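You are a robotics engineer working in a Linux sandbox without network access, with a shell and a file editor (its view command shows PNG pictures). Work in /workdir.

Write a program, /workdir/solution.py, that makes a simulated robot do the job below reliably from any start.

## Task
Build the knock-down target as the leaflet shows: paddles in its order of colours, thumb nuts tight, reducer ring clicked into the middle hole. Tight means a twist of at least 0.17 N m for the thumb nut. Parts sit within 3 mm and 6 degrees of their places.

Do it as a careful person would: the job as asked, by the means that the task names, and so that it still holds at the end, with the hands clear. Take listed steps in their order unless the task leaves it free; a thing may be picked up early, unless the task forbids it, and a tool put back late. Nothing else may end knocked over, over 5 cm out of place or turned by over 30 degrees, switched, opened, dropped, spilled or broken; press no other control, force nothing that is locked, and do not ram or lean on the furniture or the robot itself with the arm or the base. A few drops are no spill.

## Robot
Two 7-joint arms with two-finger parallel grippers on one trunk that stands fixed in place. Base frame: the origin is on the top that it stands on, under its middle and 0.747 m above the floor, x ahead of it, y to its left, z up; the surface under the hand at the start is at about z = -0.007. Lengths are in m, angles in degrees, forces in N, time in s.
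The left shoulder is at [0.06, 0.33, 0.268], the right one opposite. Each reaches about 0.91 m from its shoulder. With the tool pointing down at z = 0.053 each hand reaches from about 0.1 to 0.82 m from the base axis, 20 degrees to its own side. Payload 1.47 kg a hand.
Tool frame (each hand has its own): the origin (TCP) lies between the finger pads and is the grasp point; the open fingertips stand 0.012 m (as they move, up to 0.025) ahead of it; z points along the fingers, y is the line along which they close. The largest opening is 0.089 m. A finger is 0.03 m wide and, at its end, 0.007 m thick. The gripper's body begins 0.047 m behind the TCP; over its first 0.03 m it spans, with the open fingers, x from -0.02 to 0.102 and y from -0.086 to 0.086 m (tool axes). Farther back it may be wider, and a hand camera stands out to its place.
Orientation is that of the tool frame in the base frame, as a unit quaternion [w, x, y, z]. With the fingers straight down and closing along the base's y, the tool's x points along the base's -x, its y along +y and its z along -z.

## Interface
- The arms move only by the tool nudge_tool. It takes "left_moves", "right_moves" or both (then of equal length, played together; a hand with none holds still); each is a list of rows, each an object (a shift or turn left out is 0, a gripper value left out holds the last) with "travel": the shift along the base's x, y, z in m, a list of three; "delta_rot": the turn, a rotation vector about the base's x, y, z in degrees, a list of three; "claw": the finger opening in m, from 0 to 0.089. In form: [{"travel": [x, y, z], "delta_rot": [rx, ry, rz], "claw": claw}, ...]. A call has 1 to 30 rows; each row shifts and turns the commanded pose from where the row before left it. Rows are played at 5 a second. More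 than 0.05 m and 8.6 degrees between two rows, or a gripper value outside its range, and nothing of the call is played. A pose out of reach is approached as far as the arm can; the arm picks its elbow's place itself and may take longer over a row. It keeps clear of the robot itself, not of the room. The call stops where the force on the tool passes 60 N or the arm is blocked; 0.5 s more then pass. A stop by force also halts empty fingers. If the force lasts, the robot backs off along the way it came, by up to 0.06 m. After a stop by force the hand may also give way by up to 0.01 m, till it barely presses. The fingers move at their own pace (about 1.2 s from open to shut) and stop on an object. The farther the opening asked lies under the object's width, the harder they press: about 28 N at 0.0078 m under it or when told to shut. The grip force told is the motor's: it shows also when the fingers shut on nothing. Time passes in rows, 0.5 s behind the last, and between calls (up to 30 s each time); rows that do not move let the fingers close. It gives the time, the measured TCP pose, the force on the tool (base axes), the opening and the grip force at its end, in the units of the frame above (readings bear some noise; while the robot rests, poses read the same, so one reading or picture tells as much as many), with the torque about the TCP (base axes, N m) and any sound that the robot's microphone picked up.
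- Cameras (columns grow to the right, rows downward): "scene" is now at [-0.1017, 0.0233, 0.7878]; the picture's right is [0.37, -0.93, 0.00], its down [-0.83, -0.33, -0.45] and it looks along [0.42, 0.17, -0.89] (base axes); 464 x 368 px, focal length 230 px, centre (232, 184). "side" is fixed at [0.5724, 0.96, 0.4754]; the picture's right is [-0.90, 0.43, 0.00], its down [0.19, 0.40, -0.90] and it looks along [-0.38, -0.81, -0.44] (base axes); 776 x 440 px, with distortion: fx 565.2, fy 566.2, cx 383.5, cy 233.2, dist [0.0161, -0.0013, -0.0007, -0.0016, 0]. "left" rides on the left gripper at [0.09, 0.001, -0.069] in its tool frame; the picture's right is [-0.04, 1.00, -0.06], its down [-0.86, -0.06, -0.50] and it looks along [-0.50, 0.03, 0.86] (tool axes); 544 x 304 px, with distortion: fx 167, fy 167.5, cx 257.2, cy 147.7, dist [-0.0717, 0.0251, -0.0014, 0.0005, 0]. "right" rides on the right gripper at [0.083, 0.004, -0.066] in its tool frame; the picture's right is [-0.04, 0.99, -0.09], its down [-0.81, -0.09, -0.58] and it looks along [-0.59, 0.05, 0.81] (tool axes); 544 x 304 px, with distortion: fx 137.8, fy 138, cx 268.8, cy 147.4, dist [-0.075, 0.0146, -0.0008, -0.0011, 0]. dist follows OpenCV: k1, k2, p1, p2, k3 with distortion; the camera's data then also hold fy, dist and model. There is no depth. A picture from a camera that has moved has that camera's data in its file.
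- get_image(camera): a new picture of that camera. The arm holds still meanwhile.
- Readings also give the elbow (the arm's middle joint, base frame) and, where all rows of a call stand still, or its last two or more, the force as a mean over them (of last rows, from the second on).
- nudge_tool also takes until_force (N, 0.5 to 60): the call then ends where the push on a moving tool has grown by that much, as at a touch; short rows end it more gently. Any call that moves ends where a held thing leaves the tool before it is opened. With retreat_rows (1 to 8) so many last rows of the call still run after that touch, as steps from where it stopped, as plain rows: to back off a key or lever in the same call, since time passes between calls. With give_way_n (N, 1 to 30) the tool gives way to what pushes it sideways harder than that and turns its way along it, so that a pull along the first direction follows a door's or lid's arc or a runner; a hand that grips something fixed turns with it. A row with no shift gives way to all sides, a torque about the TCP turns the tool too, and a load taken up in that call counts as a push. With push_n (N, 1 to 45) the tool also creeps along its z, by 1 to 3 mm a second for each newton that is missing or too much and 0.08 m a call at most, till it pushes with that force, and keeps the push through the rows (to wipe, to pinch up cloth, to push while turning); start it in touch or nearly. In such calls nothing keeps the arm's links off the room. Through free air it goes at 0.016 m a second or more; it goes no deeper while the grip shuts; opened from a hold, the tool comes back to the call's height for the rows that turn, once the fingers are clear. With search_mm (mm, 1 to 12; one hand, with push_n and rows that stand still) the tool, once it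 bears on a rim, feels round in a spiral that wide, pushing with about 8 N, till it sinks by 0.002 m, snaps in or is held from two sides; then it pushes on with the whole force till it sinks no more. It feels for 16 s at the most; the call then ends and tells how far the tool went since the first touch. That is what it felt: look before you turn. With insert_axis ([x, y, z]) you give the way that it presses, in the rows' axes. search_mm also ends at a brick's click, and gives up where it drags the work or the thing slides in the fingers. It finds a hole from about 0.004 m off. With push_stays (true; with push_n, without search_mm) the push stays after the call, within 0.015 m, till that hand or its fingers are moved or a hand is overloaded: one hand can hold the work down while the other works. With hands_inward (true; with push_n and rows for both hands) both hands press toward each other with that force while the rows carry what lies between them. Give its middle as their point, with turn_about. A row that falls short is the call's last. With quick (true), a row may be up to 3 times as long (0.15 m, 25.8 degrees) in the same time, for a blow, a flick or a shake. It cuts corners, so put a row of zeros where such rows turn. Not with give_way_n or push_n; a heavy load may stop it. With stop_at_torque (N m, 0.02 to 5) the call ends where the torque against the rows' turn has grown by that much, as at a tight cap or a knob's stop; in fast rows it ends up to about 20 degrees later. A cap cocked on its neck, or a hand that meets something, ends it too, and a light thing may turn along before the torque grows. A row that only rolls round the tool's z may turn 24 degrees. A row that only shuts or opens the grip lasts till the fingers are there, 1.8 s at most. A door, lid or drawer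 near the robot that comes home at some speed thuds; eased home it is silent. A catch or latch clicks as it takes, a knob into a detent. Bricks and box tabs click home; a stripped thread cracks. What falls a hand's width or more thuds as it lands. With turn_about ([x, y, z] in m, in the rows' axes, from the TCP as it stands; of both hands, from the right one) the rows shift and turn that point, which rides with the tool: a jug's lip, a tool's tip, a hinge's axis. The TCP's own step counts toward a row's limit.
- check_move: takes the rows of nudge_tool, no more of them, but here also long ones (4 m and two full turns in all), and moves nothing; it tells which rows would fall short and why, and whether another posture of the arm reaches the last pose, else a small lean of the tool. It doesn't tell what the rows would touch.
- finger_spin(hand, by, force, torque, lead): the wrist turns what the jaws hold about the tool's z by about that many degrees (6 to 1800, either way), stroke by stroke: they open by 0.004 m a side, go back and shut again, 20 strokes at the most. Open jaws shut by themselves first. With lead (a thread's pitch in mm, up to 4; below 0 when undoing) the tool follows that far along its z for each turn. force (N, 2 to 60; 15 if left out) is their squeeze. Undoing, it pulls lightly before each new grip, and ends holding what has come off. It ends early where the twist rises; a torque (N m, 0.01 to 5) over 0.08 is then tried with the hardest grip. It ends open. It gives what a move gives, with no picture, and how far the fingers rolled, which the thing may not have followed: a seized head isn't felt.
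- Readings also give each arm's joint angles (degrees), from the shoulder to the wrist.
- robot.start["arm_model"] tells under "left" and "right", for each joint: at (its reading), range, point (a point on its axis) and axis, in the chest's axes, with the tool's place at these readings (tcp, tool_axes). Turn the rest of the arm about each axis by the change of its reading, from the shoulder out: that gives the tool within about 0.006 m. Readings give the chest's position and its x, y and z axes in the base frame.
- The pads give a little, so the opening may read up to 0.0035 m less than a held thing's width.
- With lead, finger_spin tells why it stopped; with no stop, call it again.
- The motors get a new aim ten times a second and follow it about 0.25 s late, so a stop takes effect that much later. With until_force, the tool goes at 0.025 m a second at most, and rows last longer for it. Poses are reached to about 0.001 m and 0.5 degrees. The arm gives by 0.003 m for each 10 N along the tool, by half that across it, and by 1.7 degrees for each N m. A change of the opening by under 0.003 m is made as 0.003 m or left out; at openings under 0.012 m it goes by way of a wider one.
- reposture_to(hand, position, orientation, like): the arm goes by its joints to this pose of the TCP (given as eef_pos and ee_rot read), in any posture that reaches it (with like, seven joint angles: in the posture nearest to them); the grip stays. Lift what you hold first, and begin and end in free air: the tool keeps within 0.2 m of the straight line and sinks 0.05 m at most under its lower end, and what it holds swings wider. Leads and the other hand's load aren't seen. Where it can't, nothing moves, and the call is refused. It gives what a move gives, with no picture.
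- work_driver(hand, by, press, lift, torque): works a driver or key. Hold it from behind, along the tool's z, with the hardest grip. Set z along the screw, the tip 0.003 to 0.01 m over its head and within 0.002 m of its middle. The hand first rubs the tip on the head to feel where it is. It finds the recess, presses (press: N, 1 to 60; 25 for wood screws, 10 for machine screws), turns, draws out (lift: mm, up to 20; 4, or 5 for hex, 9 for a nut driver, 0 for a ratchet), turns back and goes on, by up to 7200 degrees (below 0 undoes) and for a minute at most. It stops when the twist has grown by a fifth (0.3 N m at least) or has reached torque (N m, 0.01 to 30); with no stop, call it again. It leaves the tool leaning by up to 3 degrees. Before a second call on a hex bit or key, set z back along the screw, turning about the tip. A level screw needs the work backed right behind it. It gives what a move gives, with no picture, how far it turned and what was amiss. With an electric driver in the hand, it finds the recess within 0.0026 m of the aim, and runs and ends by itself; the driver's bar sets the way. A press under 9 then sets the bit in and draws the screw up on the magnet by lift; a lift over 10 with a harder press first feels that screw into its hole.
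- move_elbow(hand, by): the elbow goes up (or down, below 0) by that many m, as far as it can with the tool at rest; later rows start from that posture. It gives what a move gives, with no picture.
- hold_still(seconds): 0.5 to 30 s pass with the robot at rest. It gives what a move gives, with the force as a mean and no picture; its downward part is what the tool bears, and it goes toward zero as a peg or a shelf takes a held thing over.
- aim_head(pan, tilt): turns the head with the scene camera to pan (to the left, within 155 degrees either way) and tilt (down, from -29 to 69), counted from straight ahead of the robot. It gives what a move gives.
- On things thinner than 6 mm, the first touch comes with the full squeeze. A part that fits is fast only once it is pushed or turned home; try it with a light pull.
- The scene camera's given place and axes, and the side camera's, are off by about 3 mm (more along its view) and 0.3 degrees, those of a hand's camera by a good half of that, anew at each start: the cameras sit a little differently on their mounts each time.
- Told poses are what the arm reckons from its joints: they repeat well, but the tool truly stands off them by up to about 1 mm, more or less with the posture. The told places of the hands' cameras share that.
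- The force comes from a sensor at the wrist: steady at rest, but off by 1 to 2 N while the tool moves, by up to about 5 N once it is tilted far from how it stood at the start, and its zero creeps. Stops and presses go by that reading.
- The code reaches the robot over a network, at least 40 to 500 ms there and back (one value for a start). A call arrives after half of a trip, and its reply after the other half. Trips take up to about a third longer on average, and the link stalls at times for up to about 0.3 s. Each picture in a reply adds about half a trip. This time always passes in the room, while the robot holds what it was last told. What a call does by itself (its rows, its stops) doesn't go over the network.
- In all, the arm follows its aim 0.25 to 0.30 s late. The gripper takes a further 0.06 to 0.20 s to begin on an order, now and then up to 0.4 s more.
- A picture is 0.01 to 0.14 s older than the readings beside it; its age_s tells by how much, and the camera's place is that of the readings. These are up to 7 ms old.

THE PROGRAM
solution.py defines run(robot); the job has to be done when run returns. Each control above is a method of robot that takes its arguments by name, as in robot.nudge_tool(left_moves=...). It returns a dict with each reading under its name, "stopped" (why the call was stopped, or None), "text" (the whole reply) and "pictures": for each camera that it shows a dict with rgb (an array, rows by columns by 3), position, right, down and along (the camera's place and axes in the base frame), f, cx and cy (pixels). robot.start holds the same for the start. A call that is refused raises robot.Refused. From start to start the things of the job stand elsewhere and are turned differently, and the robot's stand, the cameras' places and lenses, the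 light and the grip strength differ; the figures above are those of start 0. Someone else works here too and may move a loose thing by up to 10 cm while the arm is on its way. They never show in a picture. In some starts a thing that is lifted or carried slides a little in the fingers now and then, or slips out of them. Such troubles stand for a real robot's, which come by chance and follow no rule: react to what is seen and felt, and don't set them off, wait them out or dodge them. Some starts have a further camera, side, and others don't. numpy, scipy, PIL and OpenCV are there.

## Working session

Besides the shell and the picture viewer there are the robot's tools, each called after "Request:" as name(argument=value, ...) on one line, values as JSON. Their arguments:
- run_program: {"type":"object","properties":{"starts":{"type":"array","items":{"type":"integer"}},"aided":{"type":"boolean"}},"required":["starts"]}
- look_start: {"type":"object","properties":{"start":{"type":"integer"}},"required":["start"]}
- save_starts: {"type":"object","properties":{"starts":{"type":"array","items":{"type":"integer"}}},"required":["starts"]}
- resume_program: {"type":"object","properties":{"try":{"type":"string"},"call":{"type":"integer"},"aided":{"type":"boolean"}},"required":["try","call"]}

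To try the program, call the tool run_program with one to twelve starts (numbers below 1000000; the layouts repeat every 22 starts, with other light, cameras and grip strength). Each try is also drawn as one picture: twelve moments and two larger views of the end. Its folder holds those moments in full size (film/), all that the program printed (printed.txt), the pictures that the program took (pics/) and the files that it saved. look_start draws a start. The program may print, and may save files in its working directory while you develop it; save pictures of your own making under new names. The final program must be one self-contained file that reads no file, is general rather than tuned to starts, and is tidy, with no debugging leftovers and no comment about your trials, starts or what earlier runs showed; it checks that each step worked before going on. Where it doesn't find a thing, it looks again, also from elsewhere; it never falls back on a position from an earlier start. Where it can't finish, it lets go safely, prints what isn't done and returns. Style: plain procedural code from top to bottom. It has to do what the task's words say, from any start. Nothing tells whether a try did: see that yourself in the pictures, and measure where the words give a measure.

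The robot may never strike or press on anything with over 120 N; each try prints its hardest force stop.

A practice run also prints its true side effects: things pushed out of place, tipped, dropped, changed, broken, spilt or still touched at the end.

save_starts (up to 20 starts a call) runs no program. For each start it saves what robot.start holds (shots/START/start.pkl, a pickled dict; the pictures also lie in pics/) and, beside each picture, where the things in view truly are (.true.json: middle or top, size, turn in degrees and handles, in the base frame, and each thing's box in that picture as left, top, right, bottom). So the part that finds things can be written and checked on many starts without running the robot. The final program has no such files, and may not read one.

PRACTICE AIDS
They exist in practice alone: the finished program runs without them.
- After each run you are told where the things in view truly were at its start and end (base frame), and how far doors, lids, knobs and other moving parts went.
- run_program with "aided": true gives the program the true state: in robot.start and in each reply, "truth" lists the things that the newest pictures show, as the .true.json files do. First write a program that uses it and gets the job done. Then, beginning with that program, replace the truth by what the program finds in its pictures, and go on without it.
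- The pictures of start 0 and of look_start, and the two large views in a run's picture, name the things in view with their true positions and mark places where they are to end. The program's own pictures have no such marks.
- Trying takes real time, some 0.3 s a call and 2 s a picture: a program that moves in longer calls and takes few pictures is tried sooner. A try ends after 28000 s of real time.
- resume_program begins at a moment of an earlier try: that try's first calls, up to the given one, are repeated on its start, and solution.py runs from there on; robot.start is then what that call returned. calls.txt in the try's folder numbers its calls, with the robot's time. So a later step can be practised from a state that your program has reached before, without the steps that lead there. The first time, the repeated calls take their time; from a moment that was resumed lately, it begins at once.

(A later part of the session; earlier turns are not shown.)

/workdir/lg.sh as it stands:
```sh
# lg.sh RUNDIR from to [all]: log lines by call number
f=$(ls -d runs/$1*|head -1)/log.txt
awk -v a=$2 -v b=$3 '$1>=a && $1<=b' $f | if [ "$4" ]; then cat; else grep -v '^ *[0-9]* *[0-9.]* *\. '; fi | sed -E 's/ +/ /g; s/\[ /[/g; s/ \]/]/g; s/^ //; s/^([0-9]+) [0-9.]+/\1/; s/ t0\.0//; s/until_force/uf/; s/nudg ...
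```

Request:
run_program(starts=[1,2,5,6,8,10], aided=true)

```text
start 1: the program ran to its end; ended at 1175 s after 946 calls; force stops 1, the hardest at 65 N; side effects: none; picture: runs/021_start1/film.png
truly, at the start (base frame, m): target back middle [0.297, 0.209, 0.025], turned -87.0 degrees; buffer strip middle [0.476, 0.213, 0.001], turned -91.0 degrees; yellow paddle middle [0.135, 0.045, 0.0], turned -75.0 degrees; orange paddle middle [0.261, -0.042, 0.0], turned 80.0 degrees; red paddle middle [0.273, -0.111, 0.0], turned -69.0 degrees; orange paddle middle [0.368, 0.016, 0.0], turned 95.0 degrees; yellow paddle middle [0.383, -0.072, 0.0], turned -96.0 degrees; keeper bar middle [0.487, -0.039, 0.0], turned -81.0 degrees; spacer middle [0.183, 0.266, 0.013], turned -142.0 degrees; spacer middle [0.199, 0.169, 0.013], turned 179.0 degrees; spacer middle [0.135, 0.191, 0.013], turned 158.0 degrees; spacer middle [0.225, 0.034, 0.013], turned 178.0 degrees; face plate middle [0.27, 0.428, 0.006], turned -2.0 degrees; thumb nut middle [0.432, 0.295, 0.003], turned 174.0 degrees; thumb nut middle [0.409, 0.227, 0.003], turned -174.0 degrees; thumb nut middle [0.41, 0.136, 0.003], turned -160.0 degrees
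truly, at the end (base frame, m): target back middle [0.297, 0.209, 0.025], turned -87.0 degrees; buffer strip middle [0.476, 0.213, 0.001], turned -91.0 degrees; yellow paddle middle [0.135, 0.045, 0.0], turned -75.0 degrees; orange paddle middle [0.261, -0.042, 0.0], turned 80.0 degrees; red paddle middle [0.273, -0.111, 0.0], turned -69.0 degrees; orange paddle middle [0.368, 0.016, 0.0], turned 95.0 degrees; yellow paddle middle [0.383, -0.072, 0.0], turned -96.0 degrees; keeper bar middle [0.487, -0.039, 0.0], turned -81.0 degrees; spacer middle [0.183, 0.266, 0.013], turned -142.0 degrees; spacer middle [0.199, 0.169, 0.013], turned 179.0 degrees; spacer middle [0.135, 0.191, 0.013], turned 158.0 degrees; spacer middle [0.431, 0.258, 0.002], turned 76.0 degrees; face plate middle [0.27, 0.428, 0.006], turned -2.0 degrees; thumb nut middle [0.433, 0.298, 0.003], turned 176.0 degrees; thumb nut middle [0.409, 0.226, 0.003], turned -173.0 degrees; thumb nut middle [0.41, 0.136, 0.003], turned -160.0 degrees
Trying again: the spacer slipped out of the fingers.
Trying again: the fingers did not get hold of the spacer.
Trying again: the fingers did not get hold of the spacer.
Trying again: the fingers did not get hold of the spacer.
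Trying again: the fingers did not get hold of the spacer.
Trying again: the fingers did not get hold of the spacer.
Trying again: the fingers did not get hold of the spacer.
Giving up: the left arm stopped: stopped in row 17 (left hand): the force on the tool passed its limit at 65 N (the readings are from after the stop); the commanded pose is now the measured one. Not done: spacer, spacer, spacer, spacer, plate, nut, nut, nut, nut, ring.
/workdir/runs/021_start1 {'spacer': 1} calls 946 clock 1175.1 real 823 cpu 128

start 2: the program ran to its end; ended at 2664 s after 1686 calls; force stops 0; side effects: none; picture: runs/021_start2/film.png
truly, at the start (base frame, m): target back middle [0.328, 0.169, 0.025], turned -87.0 degrees; buffer strip middle [0.487, 0.183, 0.001], turned -86.0 degrees; yellow paddle middle [0.28, -0.162, 0.0], turned 101.0 degrees; orange paddle middle [0.276, -0.055, 0.0], turned 88.0 degrees; red paddle middle [0.405, -0.003, 0.0], turned -96.0 degrees; orange paddle middle [0.182, 0.01, 0.0], turned -111.0 degrees; yellow paddle middle [0.424, -0.067, 0.0], turned -75.0 degrees; keeper bar middle [0.508, -0.046, 0.0], turned -80.0 degrees; spacer middle [0.166, 0.161, 0.014], turned -161.0 degrees; spacer middle [0.176, 0.253, 0.014], turned -139.0 degrees; spacer middle [0.233, 0.111, 0.014], turned 154.0 degrees; spacer middle [0.17, 0.071, 0.014], turned 169.0 degrees; face plate middle [0.264, 0.413, 0.006], turned 14.0 degrees; thumb nut middle [0.434, 0.243, 0.003], turned -161.0 degrees; thumb nut middle [0.434, 0.187, 0.003], turned -158.0 degrees; thumb nut middle [0.447, 0.143, 0.003], turned -163.0 degrees
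truly, at the end (base frame, m): target back middle [0.328, 0.169, 0.025], turned -88.0 degrees; buffer strip middle [0.487, 0.183, 0.001], turned -86.0 degrees; yellow paddle middle [0.28, -0.162, 0.0], turned 101.0 degrees; orange paddle middle [0.276, -0.055, 0.0], turned 88.0 degrees; red paddle middle [0.405, -0.003, 0.0], turned -96.0 degrees; orange paddle middle [0.181, 0.01, 0.0], turned -111.0 degrees; yellow paddle middle [0.424, -0.067, 0.0], turned -75.0 degrees; keeper bar middle [0.508, -0.046, 0.0], turned -80.0 degrees; spacer middle [0.268, 0.281, 0.022], turned 156.0 degrees; spacer middle [0.277, 0.051, 0.022], turned -6.0 degrees; spacer middle [0.39, 0.056, 0.022], turned 115.0 degrees; spacer middle [0.38, 0.285, 0.022], turned -145.0 degrees; face plate middle [0.264, 0.413, 0.006], turned 14.0 degrees; thumb nut middle [0.434, 0.243, 0.003], turned -161.0 degrees; thumb nut middle [0.434, 0.187, 0.003], turned -158.0 degrees; thumb nut middle [0.447, 0.143, 0.003], turned -163.0 degrees
Trying again: the spacer slipped out of the fingers.
Trying again: no hand can take the spacer as it lies.
Trying again: no hand can take the spacer as it lies.
Trying again: the spacer slipped out of the fingers.
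Trying again: no hand can take the spacer as it lies.
Trying again: the fingers did not get hold of the spacer.
Trying again: the fingers did not get hold of the spacer.
Trying again: the fingers did not get hold of the spacer.
Trying again: the fingers did not get hold of the spacer.
Trying again: no hand can take the spacer as it lies.
Trying again: the spacer slipped out of the fingers.
Trying again: no loose spacer is to be seen.
Trying again: the spacer slipped out of the fingers.
The target is built.
/workdir/runs/021_start2 {'spacer': 1} calls 1686 clock 2664.4 real 1637 cpu 202

start 5: the program ran to its end; ended at 866 s after 675 calls; force stops 0; side effects: none; picture: runs/021_start5/film.png
truly, at the start (base frame, m): target back middle [0.296, 0.241, 0.024], turned -76.0 degrees; buffer strip middle [0.478, 0.175, 0.001], turned -78.0 degrees; yellow paddle middle [0.245, -0.061, 0.0], turned -83.0 degrees; orange paddle middle [0.257, -0.16, 0.0], turned 144.0 degrees; red paddle middle [0.136, 0.083, 0.0], turned -47.0 degrees; orange paddle middle [0.396, 0.065, 0.0], turned 114.0 degrees; yellow paddle middle [0.28, 0.044, 0.0], turned -94.0 degrees; keeper bar middle [0.533, -0.044, 0.001], turned -72.0 degrees; spacer middle [0.146, 0.165, 0.013], turned -156.0 degrees; spacer middle [0.174, 0.291, 0.013], turned -152.0 degrees; spacer middle [0.145, 0.253, 0.013], turned -171.0 degrees; spacer middle [0.167, 0.142, 0.013], turned -135.0 degrees; face plate middle [0.323, 0.451, 0.006], turned 9.0 degrees; thumb nut middle [0.406, 0.324, 0.003], turned 170.0 degrees; thumb nut middle [0.414, -0.094, 0.003], turned 175.0 degrees; thumb nut middle [0.41, 0.207, 0.003], turned -157.0 degrees
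truly, at the end (base frame, m): target back middle [0.295, 0.24, 0.024], turned -76.0 degrees; buffer strip middle [0.478, 0.175, 0.001], turned -78.0 degrees; yellow paddle middle [0.245, -0.061, 0.0], turned -83.0 degrees; orange paddle middle [0.257, -0.16, 0.0], turned 144.0 degrees; red paddle middle [0.136, 0.083, 0.0], turned -47.0 degrees; orange paddle middle [0.396, 0.065, 0.0], turned 114.0 degrees; yellow paddle middle [0.28, 0.044, 0.0], turned -94.0 degrees; keeper bar middle [0.533, -0.044, 0.001], turned -72.0 degrees; spacer middle [0.146, 0.165, 0.013], turned -156.0 degrees; spacer middle [0.209, 0.38, 0.003], turned -107.0 degrees; spacer middle [0.179, 0.247, 0.003], turned -155.0 degrees; spacer middle [0.32, 0.355, 0.021], turned -133.0 degrees; face plate middle [0.388, 0.453, 0.006], turned -22.0 degrees; thumb nut middle [0.398, 0.322, 0.003], turned 167.0 degrees; thumb nut middle [0.414, -0.094, 0.003], turned 175.0 degrees; thumb nut middle [0.41, 0.207, 0.003], turned -157.0 degrees
Trying again: the spacer slipped out of the fingers.
Trying again: the spacer slipped out of the fingers.
Trying again: the spacer slipped out of the fingers.
Trying again: no hand gets above the spacer.
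Trying again: no hand gets above the spacer.
Trying again: no hand gets above the spacer.
Trying again: no hand gets above the spacer.
Trying again: no hand gets above the spacer.
Trying again: no hand gets above the spacer.
Giving up: no hand gets above the spacer. Not done: spacer, spacer, spacer, plate, nut, nut, nut, nut, ring.
/workdir/runs/021_start5 {'spacer': 1} calls 675 clock 865.7 real 605 cpu 56

start 6: the program ran to its end; ended at 3139 s after 1679 calls; force stops 0; side effects: tg spacer1 was dropped, not set down; picture: runs/021_start6/film.png
truly, at the start (base frame, m): target back middle [0.329, 0.189, 0.024], turned -92.0 degrees; buffer strip middle [0.485, 0.144, 0.003], turned -97.0 degrees; yellow paddle middle [0.207, -0.106, 0.002], turned 90.0 degrees; orange paddle middle [0.348, 0.03, 0.002], turned -110.0 degrees; red paddle middle [0.145, 0.003, 0.002], turned 95.0 degrees; orange paddle middle [0.35, -0.078, 0.002], turned -83.0 degrees; yellow paddle middle [0.289, -0.029, 0.002], turned -66.0 degrees; keeper bar middle [0.45, -0.136, 0.003], turned -109.0 degrees; spacer middle [0.206, 0.339, 0.014], turned 174.0 degrees; spacer middle [0.179, 0.222, 0.014], turned 157.0 degrees; spacer middle [0.154, 0.189, 0.014], turned -165.0 degrees; spacer middle [0.226, 0.101, 0.014], turned 174.0 degrees; face plate middle [0.35, 0.434, 0.008], turned -5.0 degrees; thumb nut middle [0.443, 0.263, 0.005], turned 166.0 degrees; thumb nut middle [0.418, 0.218, 0.005], turned 144.0 degrees; thumb nut middle [0.429, 0.126, 0.005], turned 160.0 degrees
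truly, at the end (base frame, m): target back middle [0.329, 0.189, 0.024], turned -92.0 degrees; buffer strip middle [0.485, 0.144, 0.003], turned -97.0 degrees; yellow paddle middle [0.207, -0.106, 0.002], turned 90.0 degrees; orange paddle middle [0.348, 0.03, 0.002], turned -110.0 degrees; red paddle middle [0.145, 0.003, 0.002], turned 95.0 degrees; orange paddle middle [0.35, -0.078, 0.002], turned -83.0 degrees; yellow paddle middle [0.289, -0.029, 0.002], turned -66.0 degrees; keeper bar middle [0.45, -0.136, 0.003], turned -109.0 degrees; spacer middle [0.381, 0.288, 0.022], turned 140.0 degrees; spacer middle [0.227, 0.251, 0.004], turned 92.0 degrees; spacer middle [0.154, 0.189, 0.014], turned -165.0 degrees; spacer middle [0.382, 0.321, 0.004], turned -180.0 degrees; face plate middle [0.35, 0.434, 0.008], turned -5.0 degrees; thumb nut middle [0.443, 0.263, 0.005], turned 166.0 degrees; thumb nut middle [0.418, 0.218, 0.005], turned 144.0 degrees; thumb nut middle [0.429, 0.126, 0.005], turned 160.0 degrees
Trying again: the spacer slipped out of the fingers.
Trying again: the spacer slipped out of the fingers.
Trying again: the spacer is no longer where it was seen.
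Trying again: no hand can take the spacer as it lies.
Trying again: no hand can take the spacer as it lies.
Trying again: the spacer slipped out of the fingers.
Trying again: no hand can take the spacer as it lies.
Trying again: no hand can take the spacer as it lies.
Trying again: no hand can take the spacer as it lies.
Trying again: no hand can take the spacer as it lies.
Trying again: no hand can take the spacer as it lies.
Trying again: no hand can take the spacer as it lies.
Giving up: no hand can take the spacer as it lies. Not done: spacer, spacer, spacer, plate, nut, nut, nut, nut, ring.
/workdir/runs/021_start6 {'spacer': 1} calls 1679 clock 3138.7 real 1753 cpu 204

start 8: the program ran to its end; ended at 4096 s after 2371 calls; force stops 0; side effects: none; picture: runs/021_start8/film.png
truly, at the start (base frame, m): target back middle [0.338, 0.165, 0.03], turned -93.0 degrees; buffer strip middle [0.501, 0.171, 0.006], turned -87.0 degrees; yellow paddle middle [0.169, -0.092, 0.005], turned -113.0 degrees; orange paddle middle [0.322, -0.158, 0.005], turned -74.0 degrees; red paddle middle [0.404, -0.014, 0.005], turned -81.0 degrees; orange paddle middle [0.423, -0.085, 0.005], turned 86.0 degrees; yellow paddle middle [0.297, -0.055, 0.005], turned 108.0 degrees; keeper bar middle [0.51, -0.083, 0.005], turned -88.0 degrees; spacer middle [0.232, 0.242, 0.018], turned 173.0 degrees; spacer middle [0.2, 0.156, 0.018], turned 179.0 degrees; spacer middle [0.225, 0.067, 0.018], turned 165.0 degrees; spacer middle [0.223, 0.011, 0.018], turned 156.0 degrees; face plate middle [0.342, 0.399, 0.011], turned 16.0 degrees; thumb nut middle [0.446, 0.219, 0.008], turned 170.0 degrees; thumb nut middle [0.435, 0.175, 0.008], turned 180.0 degrees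; thumb nut middle [0.455, 0.105, 0.008], turned 168.0 degrees
truly, at the end (base frame, m): target back middle [0.338, 0.165, 0.03], turned -93.0 degrees; buffer strip middle [0.501, 0.171, 0.006], turned -87.0 degrees; yellow paddle middle [0.169, -0.092, 0.005], turned -113.0 degrees; orange paddle middle [0.322, -0.158, 0.005], turned -74.0 degrees; red paddle middle [0.404, -0.014, 0.005], turned -81.0 degrees; orange paddle middle [0.423, -0.085, 0.005], turned 86.0 degrees; yellow paddle middle [0.297, -0.055, 0.005], turned 108.0 degrees; keeper bar middle [0.51, -0.083, 0.005], turned -88.0 degrees; spacer middle [0.232, 0.29, 0.007], turned 79.0 degrees; spacer middle [0.289, 0.28, 0.027], turned 137.0 degrees; spacer middle [0.277, 0.055, 0.027], turned 137.0 degrees; spacer middle [0.399, 0.275, 0.027], turned 179.0 degrees; face plate middle [0.342, 0.399, 0.011], turned 16.0 degrees; thumb nut middle [0.446, 0.219, 0.008], turned 170.0 degrees; thumb nut middle [0.435, 0.175, 0.008], turned 180.0 degrees; thumb nut middle [0.455, 0.105, 0.008], turned 168.0 degrees
Trying again: the spacer slipped out of the fingers.
Trying again: no hand can take the spacer as it lies.
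Trying again: no hand can take the spacer as it lies.
Trying again: no hand can take the spacer as it lies.
Trying again: no hand can take the spacer as it lies.
Trying again: the spacer slipped out of the fingers.
Trying again: no hand can take the spacer as it lies.
Trying again: no hand can take the spacer as it lies.
Trying again: no hand can take the spacer as it lies.
Trying again: no hand can take the spacer as it lies.
Trying again: no hand can take the spacer as it lies.
Trying again: no hand can take the spacer as it lies.
Trying again: the spacer slipped out of the fingers.
Trying again: no loose spacer is to be seen.
Trying again: no loose spacer is to be seen.
Trying again: no loose spacer is to be seen.
Trying again: no loose spacer is to be seen.
Trying again: no loose spacer is to be seen.
Trying again: no loose spacer is to be seen.
Trying again: no loose spacer is to be seen.
Giving up: no loose spacer is to be seen. Not done: spacer, plate, nut, nut, nut, nut, ring.
/workdir/runs/021_start8 {'spacer': 1} calls 2371 clock 4095.8 real 2403 cpu 322

start 10: the program ran to its end; ended at 2239 s after 3038 calls; force stops 0; side effects: none; picture: runs/021_start10/film.png
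truly, at the start (base frame, m): target back middle [0.384, 0.089, 0.022], turned -102.0 degrees; buffer strip middle [0.528, 0.047, -0.001], turned -103.0 degrees; yellow paddle middle [0.218, -0.111, -0.002], turned -93.0 degrees; orange paddle middle [0.391, -0.124, -0.002], turned -87.0 degrees; red paddle middle [0.149, 0.042, -0.002], turned 86.0 degrees; orange paddle middle [0.132, -0.174, -0.002], turned 87.0 degrees; yellow paddle middle [0.338, -0.179, -0.002], turned -97.0 degrees; keeper bar middle [0.496, -0.191, -0.001], turned -100.0 degrees; spacer middle [0.256, 0.241, 0.011], turned 156.0 degrees; spacer middle [0.289, 0.212, 0.011], turned -154.0 degrees; spacer middle [0.258, 0.017, 0.011], turned 144.0 degrees; spacer middle [0.165, 0.151, 0.011], turned 133.0 degrees; face plate middle [0.434, 0.348, 0.004], turned -17.0 degrees; thumb nut middle [0.52, 0.181, 0.001], turned 176.0 degrees; thumb nut middle [0.485, 0.12, 0.001], turned 148.0 degrees; thumb nut middle [0.472, 0.013, 0.001], turned 153.0 degrees
truly, at the end (base frame, m): target back middle [0.384, 0.089, 0.022], turned -102.0 degrees; buffer strip middle [0.528, 0.047, -0.001], turned -103.0 degrees; yellow paddle middle [0.218, -0.111, -0.002], turned -93.0 degrees; orange paddle middle [0.391, -0.124, -0.002], turned -87.0 degrees; red paddle middle [0.149, 0.042, -0.002], turned 86.0 degrees; orange paddle middle [0.132, -0.174, -0.002], turned 87.0 degrees; yellow paddle middle [0.338, -0.179, -0.002], turned -97.0 degrees; keeper bar middle [0.496, -0.191, -0.001], turned -100.0 degrees; spacer middle [0.353, 0.205, 0.019], turned 93.0 degrees; spacer middle [0.458, 0.183, 0.019], turned -68.0 degrees; spacer middle [0.3, 0.057, 0.006], turned 103.0 degrees; spacer middle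 [0.311, -0.006, 0.019], turned 29.0 degrees; face plate middle [0.434, 0.348, 0.004], turned -17.0 degrees; thumb nut middle [0.52, 0.181, 0.001], turned 176.0 degrees; thumb nut middle [0.485, 0.12, 0.001], turned 148.0 degrees; thumb nut middle [0.472, 0.013, 0.001], turned 153.0 degrees
Trying again: the spacer slipped out of the fingers.
Trying again: the spacer slipped out of the fingers.
Trying again: the spacer slipped out of the fingers.
Trying again: the fingers did not get hold of the spacer.
Trying again: the fingers did not get hold of the spacer.
Trying again: the spacer slipped out of the fingers.
Trying again: the spacer slipped out of the fingers.
Trying again: no loose spacer is to be seen.
Trying again: no hand can take the spacer as it lies.
Trying again: no hand can take the spacer as it lies.
Trying again: the spacer is no longer where it was seen.
Trying again: the fingers did not get hold of the spacer.
Trying again: the fingers did not get hold of the spacer.
Trying again: no hand can take the spacer as it lies.
Giving up: the fingers did not get hold of the spacer. Not done: spacer, plate, nut, nut, nut, nut, ring.
/workdir/runs/021_start10 {'spacer': 1} calls 3038 clock 2239.3 real 2001 cpu 238
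```

```bash
cd /workdir && cat > ev.sh <<'EOF'
# ev.sh RUN [from to]: key events
W=${W:-170} sh lg.sh $1 ${2:-0} ${3:-99999} | grep -E 'DROP|!!!|find_stray|stray_spots|= plan|> do_step sp|lay_out|= insert|Traceback|Error' | uniq -f1 | awk '{if ($0 ~ /plan None/) {n++; next} if (n) {printf "(%d x plan None) ", n; n=0} print}'
EOF
for s in 1 2 5; do echo == $s; sh ev.sh 021_start$s; done
```

```text
== 1
90 > do_step spacer (53, 108, 8)
99 = plan left grasp [224.6 34.3 46.5] y-135.0 release [347.9 325.4 54.9] y-87.3 t0.0 checks 3
112 DROP spacer 0.7546593969737541
113 !!! carry the spacer slipped out of the fingers
115 > do_step spacer (53, 108, 8)
120 = plan left grasp [347.8 324.7 54.9] y-87.5 release [347.8 324.7 54.9] y-87.5 t0.0 checks 4
154 = stray_spots [array([430., 258.]), array([370., -310.]), array([54., -10.]), array([132., -276.]), array([650., 572.]), array([284., 420.])]
176 = find_stray [449. 253.6 7.9] y165.2 t90.0 merit 0.85 True TRUE [431. 258.] y76.0 t90 z[-0.009, 0.013]
176 > lay_out spacer 
192 = plan right grasp [412.3 263.3 30.4] y165.2 t28.0 release [161.8 -45.7 38.] y165.2 t62.0 checks 8
198 !!! pick the fingers did not get hold of the spacer
200 > do_step spacer (53, 108, 8)
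209 = plan left grasp [347.9 325.5 54.9] y-87.3 release [347.9 325.5 54.9] y-87.3 t0.0 checks 3
243 = stray_spots [array([434., 258.]), array([362., -310.]), array([54., -14.]), array([638., 570.]), array([258., 420.]), array([316., -224.])]
265 = find_stray [449.2 253.8 7.5] y165.5 t90.0 merit 0.86 True TRUE [431. 258.] y76.0 t90 z[-0.009, 0.013]
265 > lay_out spacer 
281 = plan right grasp [412.4 263.4 30.] y165.5 t28.0 release [161.8 -45.6 38.] y165.5 t62.0 checks 8
287 !!! pick the fingers did not get hold of the spacer
289 > do_step spacer (53, 108, 8)
298 = plan left grasp [347.7 325.6 54.9] y-87.3 release [347.7 325.6 54.9] y-87.3 t0.0 checks 3
332 = stray_spots [array([426., 260.]), array([0., 4.]), array([594., 572.]), array([344., -226.]), array([282., 420.]), array([110., 276.])]
354 = find_stray [448.6 253.9 7.8] y165.4 t90.0 merit 0.86 True TRUE [431. 258.] y76.0 t90 z[-0.009, 0.013]
354 > lay_out spacer 
370 = plan right grasp [411.9 263.5 30.3] y165.4 t28.0 release [161.8 -45.7 38.] y165.4 t62.0 checks 8
376 !!! pick the fingers did not get hold of the spacer
378 > do_step spacer (53, 108, 8)
387 = plan left grasp [347.5 325.7 54.9] y-87.3 release [347.5 325.7 54.9] y-87.3 t0.0 checks 3
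425 = stray_spots [array([430., 258.]), array([54., -10.]), array([368., -310.]), array([632., 572.]), array([114., -276.]), array([326., -230.])]
447 = find_stray [448.9 253.7 7.8] y165.4 t90.0 merit 0.90 True TRUE [431. 258.] y76.0 t90 z[-0.009, 0.013]
470 = find_stray [413.2 263. 7.5] y-14.7 t90.0 merit 0.89 True TRUE [431. 258.] y76.0 t90 z[-0.009, 0.013]
470 > lay_out spacer 
479 = plan left grasp [449.9 253.4 30.] y-14.7 t28.0 release [161.7 -34.1 38.] y-164.7 t62.0 checks 13
484 !!! pick the fingers did not get hold of the spacer
486 > do_step spacer (53, 108, 8)
491 = plan left grasp [347.9 325.6 54.9] y-87.3 release [347.9 325.6 54.9] y-87.3 t0.0 checks 3
525 = stray_spots [array([430., 258.]), array([56., -4.]), array([370., -310.]), array([650., 574.]), array([114., -276.]), array([292., 420.])]
547 = find_stray [413.2 263. 7.8] y-14.8 t90.0 merit 0.85 True TRUE [431. 258.] y76.0 t90 z[-0.009, 0.013]
547 > lay_out spacer 
556 = plan left grasp [449.9 253.3 30.4] y-14.8 t28.0 release [161.7 -34.1 38.] y-164.8 t62.0 checks 8
561 !!! pick the fingers did not get hold of the spacer
563 > do_step spacer (53, 108, 8)
568 = plan left grasp [347.8 325.8 54.9] y-87.3 release [347.8 325.8 54.9] y-87.3 t0.0 checks 3
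602 = stray_spots [array([432., 258.]), array([56., -8.]), array([366., -328.]), array([658., 572.]), array([292., 420.]), array([104., -272.])]
624 = find_stray [448.5 253.8 8.1] y165.4 t90.0 merit 0.85 True TRUE [431. 258.] y76.0 t90 z[-0.009, 0.013]
647 = find_stray [448.8 253.8 7.7] y165.4 t90.0 merit 0.90 True TRUE [431. 258.] y76.0 t90 z[-0.009, 0.013]
661 = find_stray [21.8 8.6 21.5] y-45.7 t40.5 merit 0.41 True TRUE [135. 191.] y158.0 t0 z[-0.006, 0.032]
661 > lay_out spacer 
745 = plan right grasp [50.7 -8.3 51.5] y-136.1 t60.2 release [107.2 -87.3 43.7] y134.3 t30.0 checks 96
751 !!! pick the fingers did not get hold of the spacer
753 > do_step spacer (53, 108, 8)
762 = plan left grasp [347.6 325.8 54.9] y-87.3 release [347.6 325.8 54.9] y-87.3 t0.0 checks 3
796 = stray_spots [array([426., 260.]), array([0., 2.]), array([598., 570.]), array([130., 348.]), array([294., 420.]), array([338., -232.])]
818 = find_stray [449.2 253.7 7.9] y165.4 t90.0 merit 0.88 True TRUE [431. 258.] y76.0 t90 z[-0.009, 0.013]
841 = find_stray [449.1 253.8 7.6] y165.4 t90.0 merit 0.93 True TRUE [431. 258.] y76.0 t90 z[-0.009, 0.013]
871 = find_stray [680.7 700. 14.4] y-101.9 t90.0 merit 0.42 True TRUE [431. 258.] y76.0 t90 z[-0.009, 0.013]
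871 > lay_out spacer 
(2 x plan None) 940 = plan left grasp [667.2 664. 36.2] y-94.1 t31.5 release [162. -44.7 38.] y168.1 t62.0 checks 3
942 !!! pick the left arm stopped: @17 the force on the tool passed its limit at 65 N (the readings are from after the stop); the commanded pose is now the measured one
== 2
90 > do_step spacer (53, 108, 8)
99 = plan left grasp [233. 110.6 46.7] y-120.0 release [379.9 285.2 55.2] y-87.6 t0.0 checks 3
112 DROP spacer 0.1411127563250517
113 !!! carry the spacer slipped out of the fingers
115 > do_step spacer (53, 108, 8)
120 = plan left grasp [378.4 285.8 55.2] y-87.4 release [378.4 285.8 55.2] y-87.4 t0.0 checks 4
154 = stray_spots [array([234., 130.]), array([398., -248.]), array([134., 340.]), array([214., -342.]), array([126., 288.]), array([272., 406.])]
176 = find_stray [236.2 118.2 8.3] y112.9 t90.0 merit 0.86 True TRUE [229. 135.] y-156.0 t90 z[-0.009, 0.014]
176 > lay_out spacer 
(2 x plan None) 228 !!! lay_out no hand can take the spacer as it lies
229 > do_step spacer (53, 108, 8)
238 = plan left grasp [379.8 285.3 55.2] y-87.6 release [379.8 285.3 55.2] y-87.6 t0.0 checks 3
272 = stray_spots [array([394., -246.]), array([236., 130.]), array([56., 6.]), array([136., 338.]), array([284., 410.]), array([124., 288.])]
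294 = find_stray [236.2 118.2 8.1] y113.4 t90.0 merit 0.84 True TRUE [229. 135.] y-156.0 t90 z[-0.009, 0.014]
294 > lay_out spacer 
(2 x plan None) 346 !!! lay_out no hand can take the spacer as it lies
347 > do_step spacer (53, 108, 8)
356 = plan left grasp [379.7 285.4 55.2] y-87.6 release [379.7 285.4 55.2] y-87.6 t0.0 checks 3
399 = plan left grasp [169.8 71.3 46.7] y-135.0 release [379.8 285.5 55.2] y-87.6 t0.0 checks 3
419 = insert True [0.4 0.3 15.8] r[0.3 0.2 0.1]
423 > do_step spacer (-53, 108, 8)
433 = plan right grasp [175.6 253.1 46.7] y-15.0 release [266.4 281.2 55.2] y-57.7 t0.0 checks 4
446 DROP spacer 0.4726170693496379
447 !!! carry the spacer slipped out of the fingers
449 > do_step spacer (-53, 108, 8)
455 = plan right grasp [267.5 280.7 55.2] y-57.6 release [267.5 280.7 55.2] y-57.6 t0.0 checks 4
485 = stray_spots [array([398., -246.]), array([212., 160.]), array([134., 342.]), array([214., -342.]), array([124., 290.]), array([284., 410.])]
507 = find_stray [134.7 307.3 6.2] y91.1 t90.0 merit 0.47 True TRUE [166. 161.] y-161.0 t0 z[-0.005, 0.033]
507 > lay_out spacer 
(6 x plan None) 584 !!! lay_out no hand can take the spacer as it lies
585 > do_step spacer (-53, 108, 8)
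595 = plan right grasp [267.5 280.7 55.2] y-57.6 release [267.5 280.7 55.2] y-57.6 t0.0 checks 3
625 = stray_spots [array([394., -246.]), array([212., 160.]), array([56., 4.]), array([136., 340.]), array([278., 408.]), array([124., 288.])]
647 = find_stray [204.7 146.4 8.5] y78.0 t90.0 merit 0.83 True TRUE [208. 164.] y-12.0 t90 z[-0.009, 0.014]
647 > lay_out spacer 
(1 x plan None) 675 = plan left grasp [204.5 145.7 31.] y-102.0 t28.0 release [162.5 -58.8 38.2] y-177.0 t62.0 checks 6
681 !!! pick the fingers did not get hold of the spacer
683 > do_step spacer (-53, 108, 8)
693 = plan right grasp [267.2 280.9 55.2] y-57.6 release [267.2 280.9 55.2] y-57.6 t0.0 checks 3
723 = stray_spots [array([214., 158.]), array([408., -240.]), array([134., 342.]), array([118., 284.]), array([270., 406.]), array([108., -274.])]
745 = find_stray [204.6 145.9 8.5] y78.1 t90.0 merit 0.82 True TRUE [208. 164.] y-12.0 t90 z[-0.009, 0.014]
745 > lay_out spacer 
(1 x plan None) 778 = plan left grasp [204.4 145.2 31.] y-101.9 t28.0 release [102. 75.4 38.2] y168.1 t62.0 checks 11
784 !!! pick the fingers did not get hold of the spacer
786 > do_step spacer (-53, 108, 8)
796 = plan right grasp [267.4 280.9 55.2] y-57.6 release [267.4 280.9 55.2] y-57.6 t0.0 checks 3
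826 = stray_spots [array([400., -246.]), array([212., 160.]), array([134., 340.]), array([214., -342.]), array([272., 406.]), array([56., 2.])]
848 = find_stray [204.6 146.2 8.3] y78.0 t90.0 merit 0.86 True TRUE [208. 164.] y-12.0 t90 z[-0.009, 0.014]
848 > lay_out spacer 
(1 x plan None) 882 = plan left grasp [204.5 145.5 30.8] y-102.0 t28.0 release [102. 75.3 38.2] y168.0 t62.0 checks 12
888 !!! pick the fingers did not get hold of the spacer
890 > do_step spacer (-53, 108, 8)
900 = plan right grasp [267.4 280.6 55.2] y-57.6 release [267.4 280.6 55.2] y-57.6 t0.0 checks 3
930 = stray_spots [array([398., -246.]), array([244., 132.]), array([214., -342.]), array([134., 338.]), array([54., 6.]), array([300., 546.])]
952 = find_stray [204.5 145.9 8.3] y78.2 t90.0 merit 0.87 True TRUE [208. 164.] y-12.0 t90 z[-0.009, 0.014]
952 > lay_out spacer 
(1 x plan None) 985 = plan left grasp [204.4 145.2 30.9] y-101.8 t28.0 release [102. 75.4 38.2] y168.2 t62.0 checks 11
991 !!! pick the fingers did not get hold of the spacer
993 > do_step spacer (-53, 108, 8)
1003 = plan right grasp [267.4 280.6 55.2] y-57.6 release [267.4 280.6 55.2] y-57.6 t0.0 checks 3
1033 = stray_spots [array([248., 134.]), array([392., -246.]), array([56., 4.]), array([136., 340.]), array([284., 410.]), array([124., 286.])]
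1055 = find_stray [133.3 317. 11.] y-90.9 t90.0 merit 0.38 True TRUE [166. 161.] y-161.0 t0 z[-0.005, 0.033]
1055 > lay_out spacer 
(6 x plan None) 1156 !!! lay_out no hand can take the spacer as it lies
1157 > do_step spacer (-53, 108, 8)
1167 = plan right grasp [267.6 280.7 55.2] y-57.6 release [267.6 280.7 55.2] y-57.6 t0.0 checks 3
1197 = stray_spots [array([248., 134.]), array([408., -238.]), array([134., 342.]), array([250., 400.]), array([120., 284.]), array([54., 6.])]
1219 = find_stray [204.7 146.2 8.2] y78.1 t90.0 merit 0.91 True TRUE [208. 164.] y-12.0 t90 z[-0.009, 0.014]
1219 > lay_out spacer 
(1 x plan None) 1252 = plan left grasp [204.5 145.5 30.7] y-101.9 t28.0 release [102. 75.4 38.2] y168.1 t62.0 checks 11
1277 = plan right grasp [165.6 160.9 46.7] y-15.0 release [267.5 280.7 55.2] y-57.6 t0.0 checks 4
1298 = insert True [-0.3 0.3 -0.2] r[0.7 -0.5 -0.1]
1302 > do_step spacer (-53, -108, 8)
1308 = plan right grasp [80. 80. 46.7] y93.1 release [276.5 51.9 55.2] y62.3 t0.0 checks 4
1321 DROP spacer 0.3602612554038773
1322 !!! carry the spacer slipped out of the fingers
1324 > do_step spacer (-53, -108, 8)
1329 = plan right grasp [277. 51.9 55.2] y62.4 release [277. 51.9 55.2] y62.4 t0.0 checks 4
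1359 = stray_spots [array([248., 136.]), array([400., -246.]), array([136., 340.]), array([214., -342.]), array([206., 58.]), array([272., 406.])]
1381 = find_stray [212.8 49.3 8.2] y140.8 t90.0 merit 0.85 True TRUE [198. 61.] y-129.0 t90 z[-0.009, 0.014]
1381 > lay_out spacer 
1398 = plan right grasp [183.2 73.5 30.7] y140.8 t28.0 release [94.2 97.4 38.2] y-129.2 t62.0 checks 19
1419 = plan right grasp [80. 80. 46.7] y95.8 release [277.2 51.8 55.2] y62.4 t0.0 checks 4
1443 = insert True [0.3 -0.2 15.1] r[-0. 0.1 0.]
1447 > do_step spacer (53, -108, 8)
1447 !!! do_step no loose spacer is to be seen
1449 > do_step spacer (53, -108, 8)
1472 = stray_spots [array([248., 134.]), array([398., -246.]), array([214., -342.]), array([134., 342.]), array([124., 288.]), array([284., 410.])]
1494 = find_stray [236.2 153. 7.6] y-71.7 t90.0 merit 0.69 True TRUE [242. 135.] y-161.0 t90 z[-0.009, 0.014]
1494 > lay_out spacer 
(1 x plan None) 1521 = plan right grasp [236. 153.7 30.1] y108.3 t28.0 release [96.8 65. 38.2] y138.3 t62.0 checks 9
1542 = plan right grasp [80. 80. 46.7] y138.3 release [389.5 56.5 55.2] y107.4 t0.0 checks 4
1555 DROP spacer 0.5070522331458253
1556 !!! carry the spacer slipped out of the fingers
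1558 > do_step spacer (53, -108, 8)
1563 = plan right grasp [389.7 56.3 55.2] y107.4 release [389.7 56.3 55.2] y107.4 t0.0 checks 4
1593 = stray_spots [array([394., -246.]), array([56., 4.]), array([196., -28.]), array([136., 338.]), array([286., 410.]), array([316., 546.])]
1615 = find_stray [171.5 -23.5 8.5] y-12.6 t90.0 merit 0.74 True TRUE [189. -28.] y76.0 t90 z[-0.009, 0.014]
1615 > lay_out spacer 
(1 x plan None) 1632 = plan left grasp [174. -24. 32.5] y167.4 t20.0 release [143.4 -85.2 34.9] y167.4 t70.0 checks 6
1653 = plan left grasp [120. -80. 46.7] y2.4 release [389.5 56.6 55.2] y62.4 t0.0 checks 4
1677 = insert True [1.6 0.3 -1.1] r[-0.1 -1.9 -0.1]
== 5
91 > do_step spacer (53, 108, 8)
123 = plan right grasp [181.5 289.5 43.8] y-15.0 t20.0 release [325.9 350.9 51.6] y-46.2 t20.0 checks 30
139 DROP spacer 0.6327846928848858
140 !!! carry the spacer slipped out of the fingers
142 > do_step spacer (53, 108, 8)
151 = plan left grasp [321.3 356. 52.8] y-76.2 release [321.3 356. 52.8] y-76.2 t0.0 checks 7
185 = stray_spots [array([108., 658.]), array([310., -314.]), array([342., 448.]), array([248., -292.]), array([56., 0.]), array([680., -350.])]
207 = find_stray [318.7 438.8 21.4] y9.2 t90.0 merit 0.48 True TRUE [210. 381.] y-111.0 t85 z[-0.007, 0.016]
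207 > lay_out spacer 
(4 x plan None) 306 = plan left grasp [355.7 438.9 43.2] y17.0 t31.5 release [419.5 -29.2 36.5] y24.2 t62.0 checks 3
316 !!! carry the spacer slipped out of the fingers
318 > do_step spacer (53, 108, 8)
323 = plan left grasp [321. 355.9 52.8] y-76.2 release [321. 355.9 52.8] y-76.2 t0.0 checks 4
476 = plan left grasp [167.4 142.7 45.] y-60.0 release [321.5 355.7 52.8] y-61.3 t0.0 checks 113
498 = insert True [-0.2 0.1 13.4] r[-0.4 0.1 0.]
502 > do_step spacer (-53, 108, 8)
534 = plan right grasp [151.7 250. 43.8] y-30.0 t20.0 release [225.9 326.1 51.6] y-46.8 t20.0 checks 26
547 DROP spacer 0.8199991928137292
548 !!! carry the spacer slipped out of the fingers
550 > do_step spacer (-53, 108, 8)
(1 x plan None) 563 !!! hover no hand gets above the spacer
564 > do_step spacer (-53, 108, 8)
(1 x plan None) 581 !!! hover no hand gets above the spacer
582 > do_step spacer (-53, 108, 8)
(1 x plan None) 599 !!! hover no hand gets above the spacer
600 > do_step spacer (-53, 108, 8)
(1 x plan None) 617 !!! hover no hand gets above the spacer
618 > do_step spacer (-53, 108, 8)
(1 x plan None) 635 !!! hover no hand gets above the spacer
636 > do_step spacer (-53, 108, 8)
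(1 x plan None) 653 !!! hover no hand gets above the spacer
654 > do_step spacer (-53, 108, 8)
(1 x plan None) 671 !!! hover no hand gets above the spacer
```

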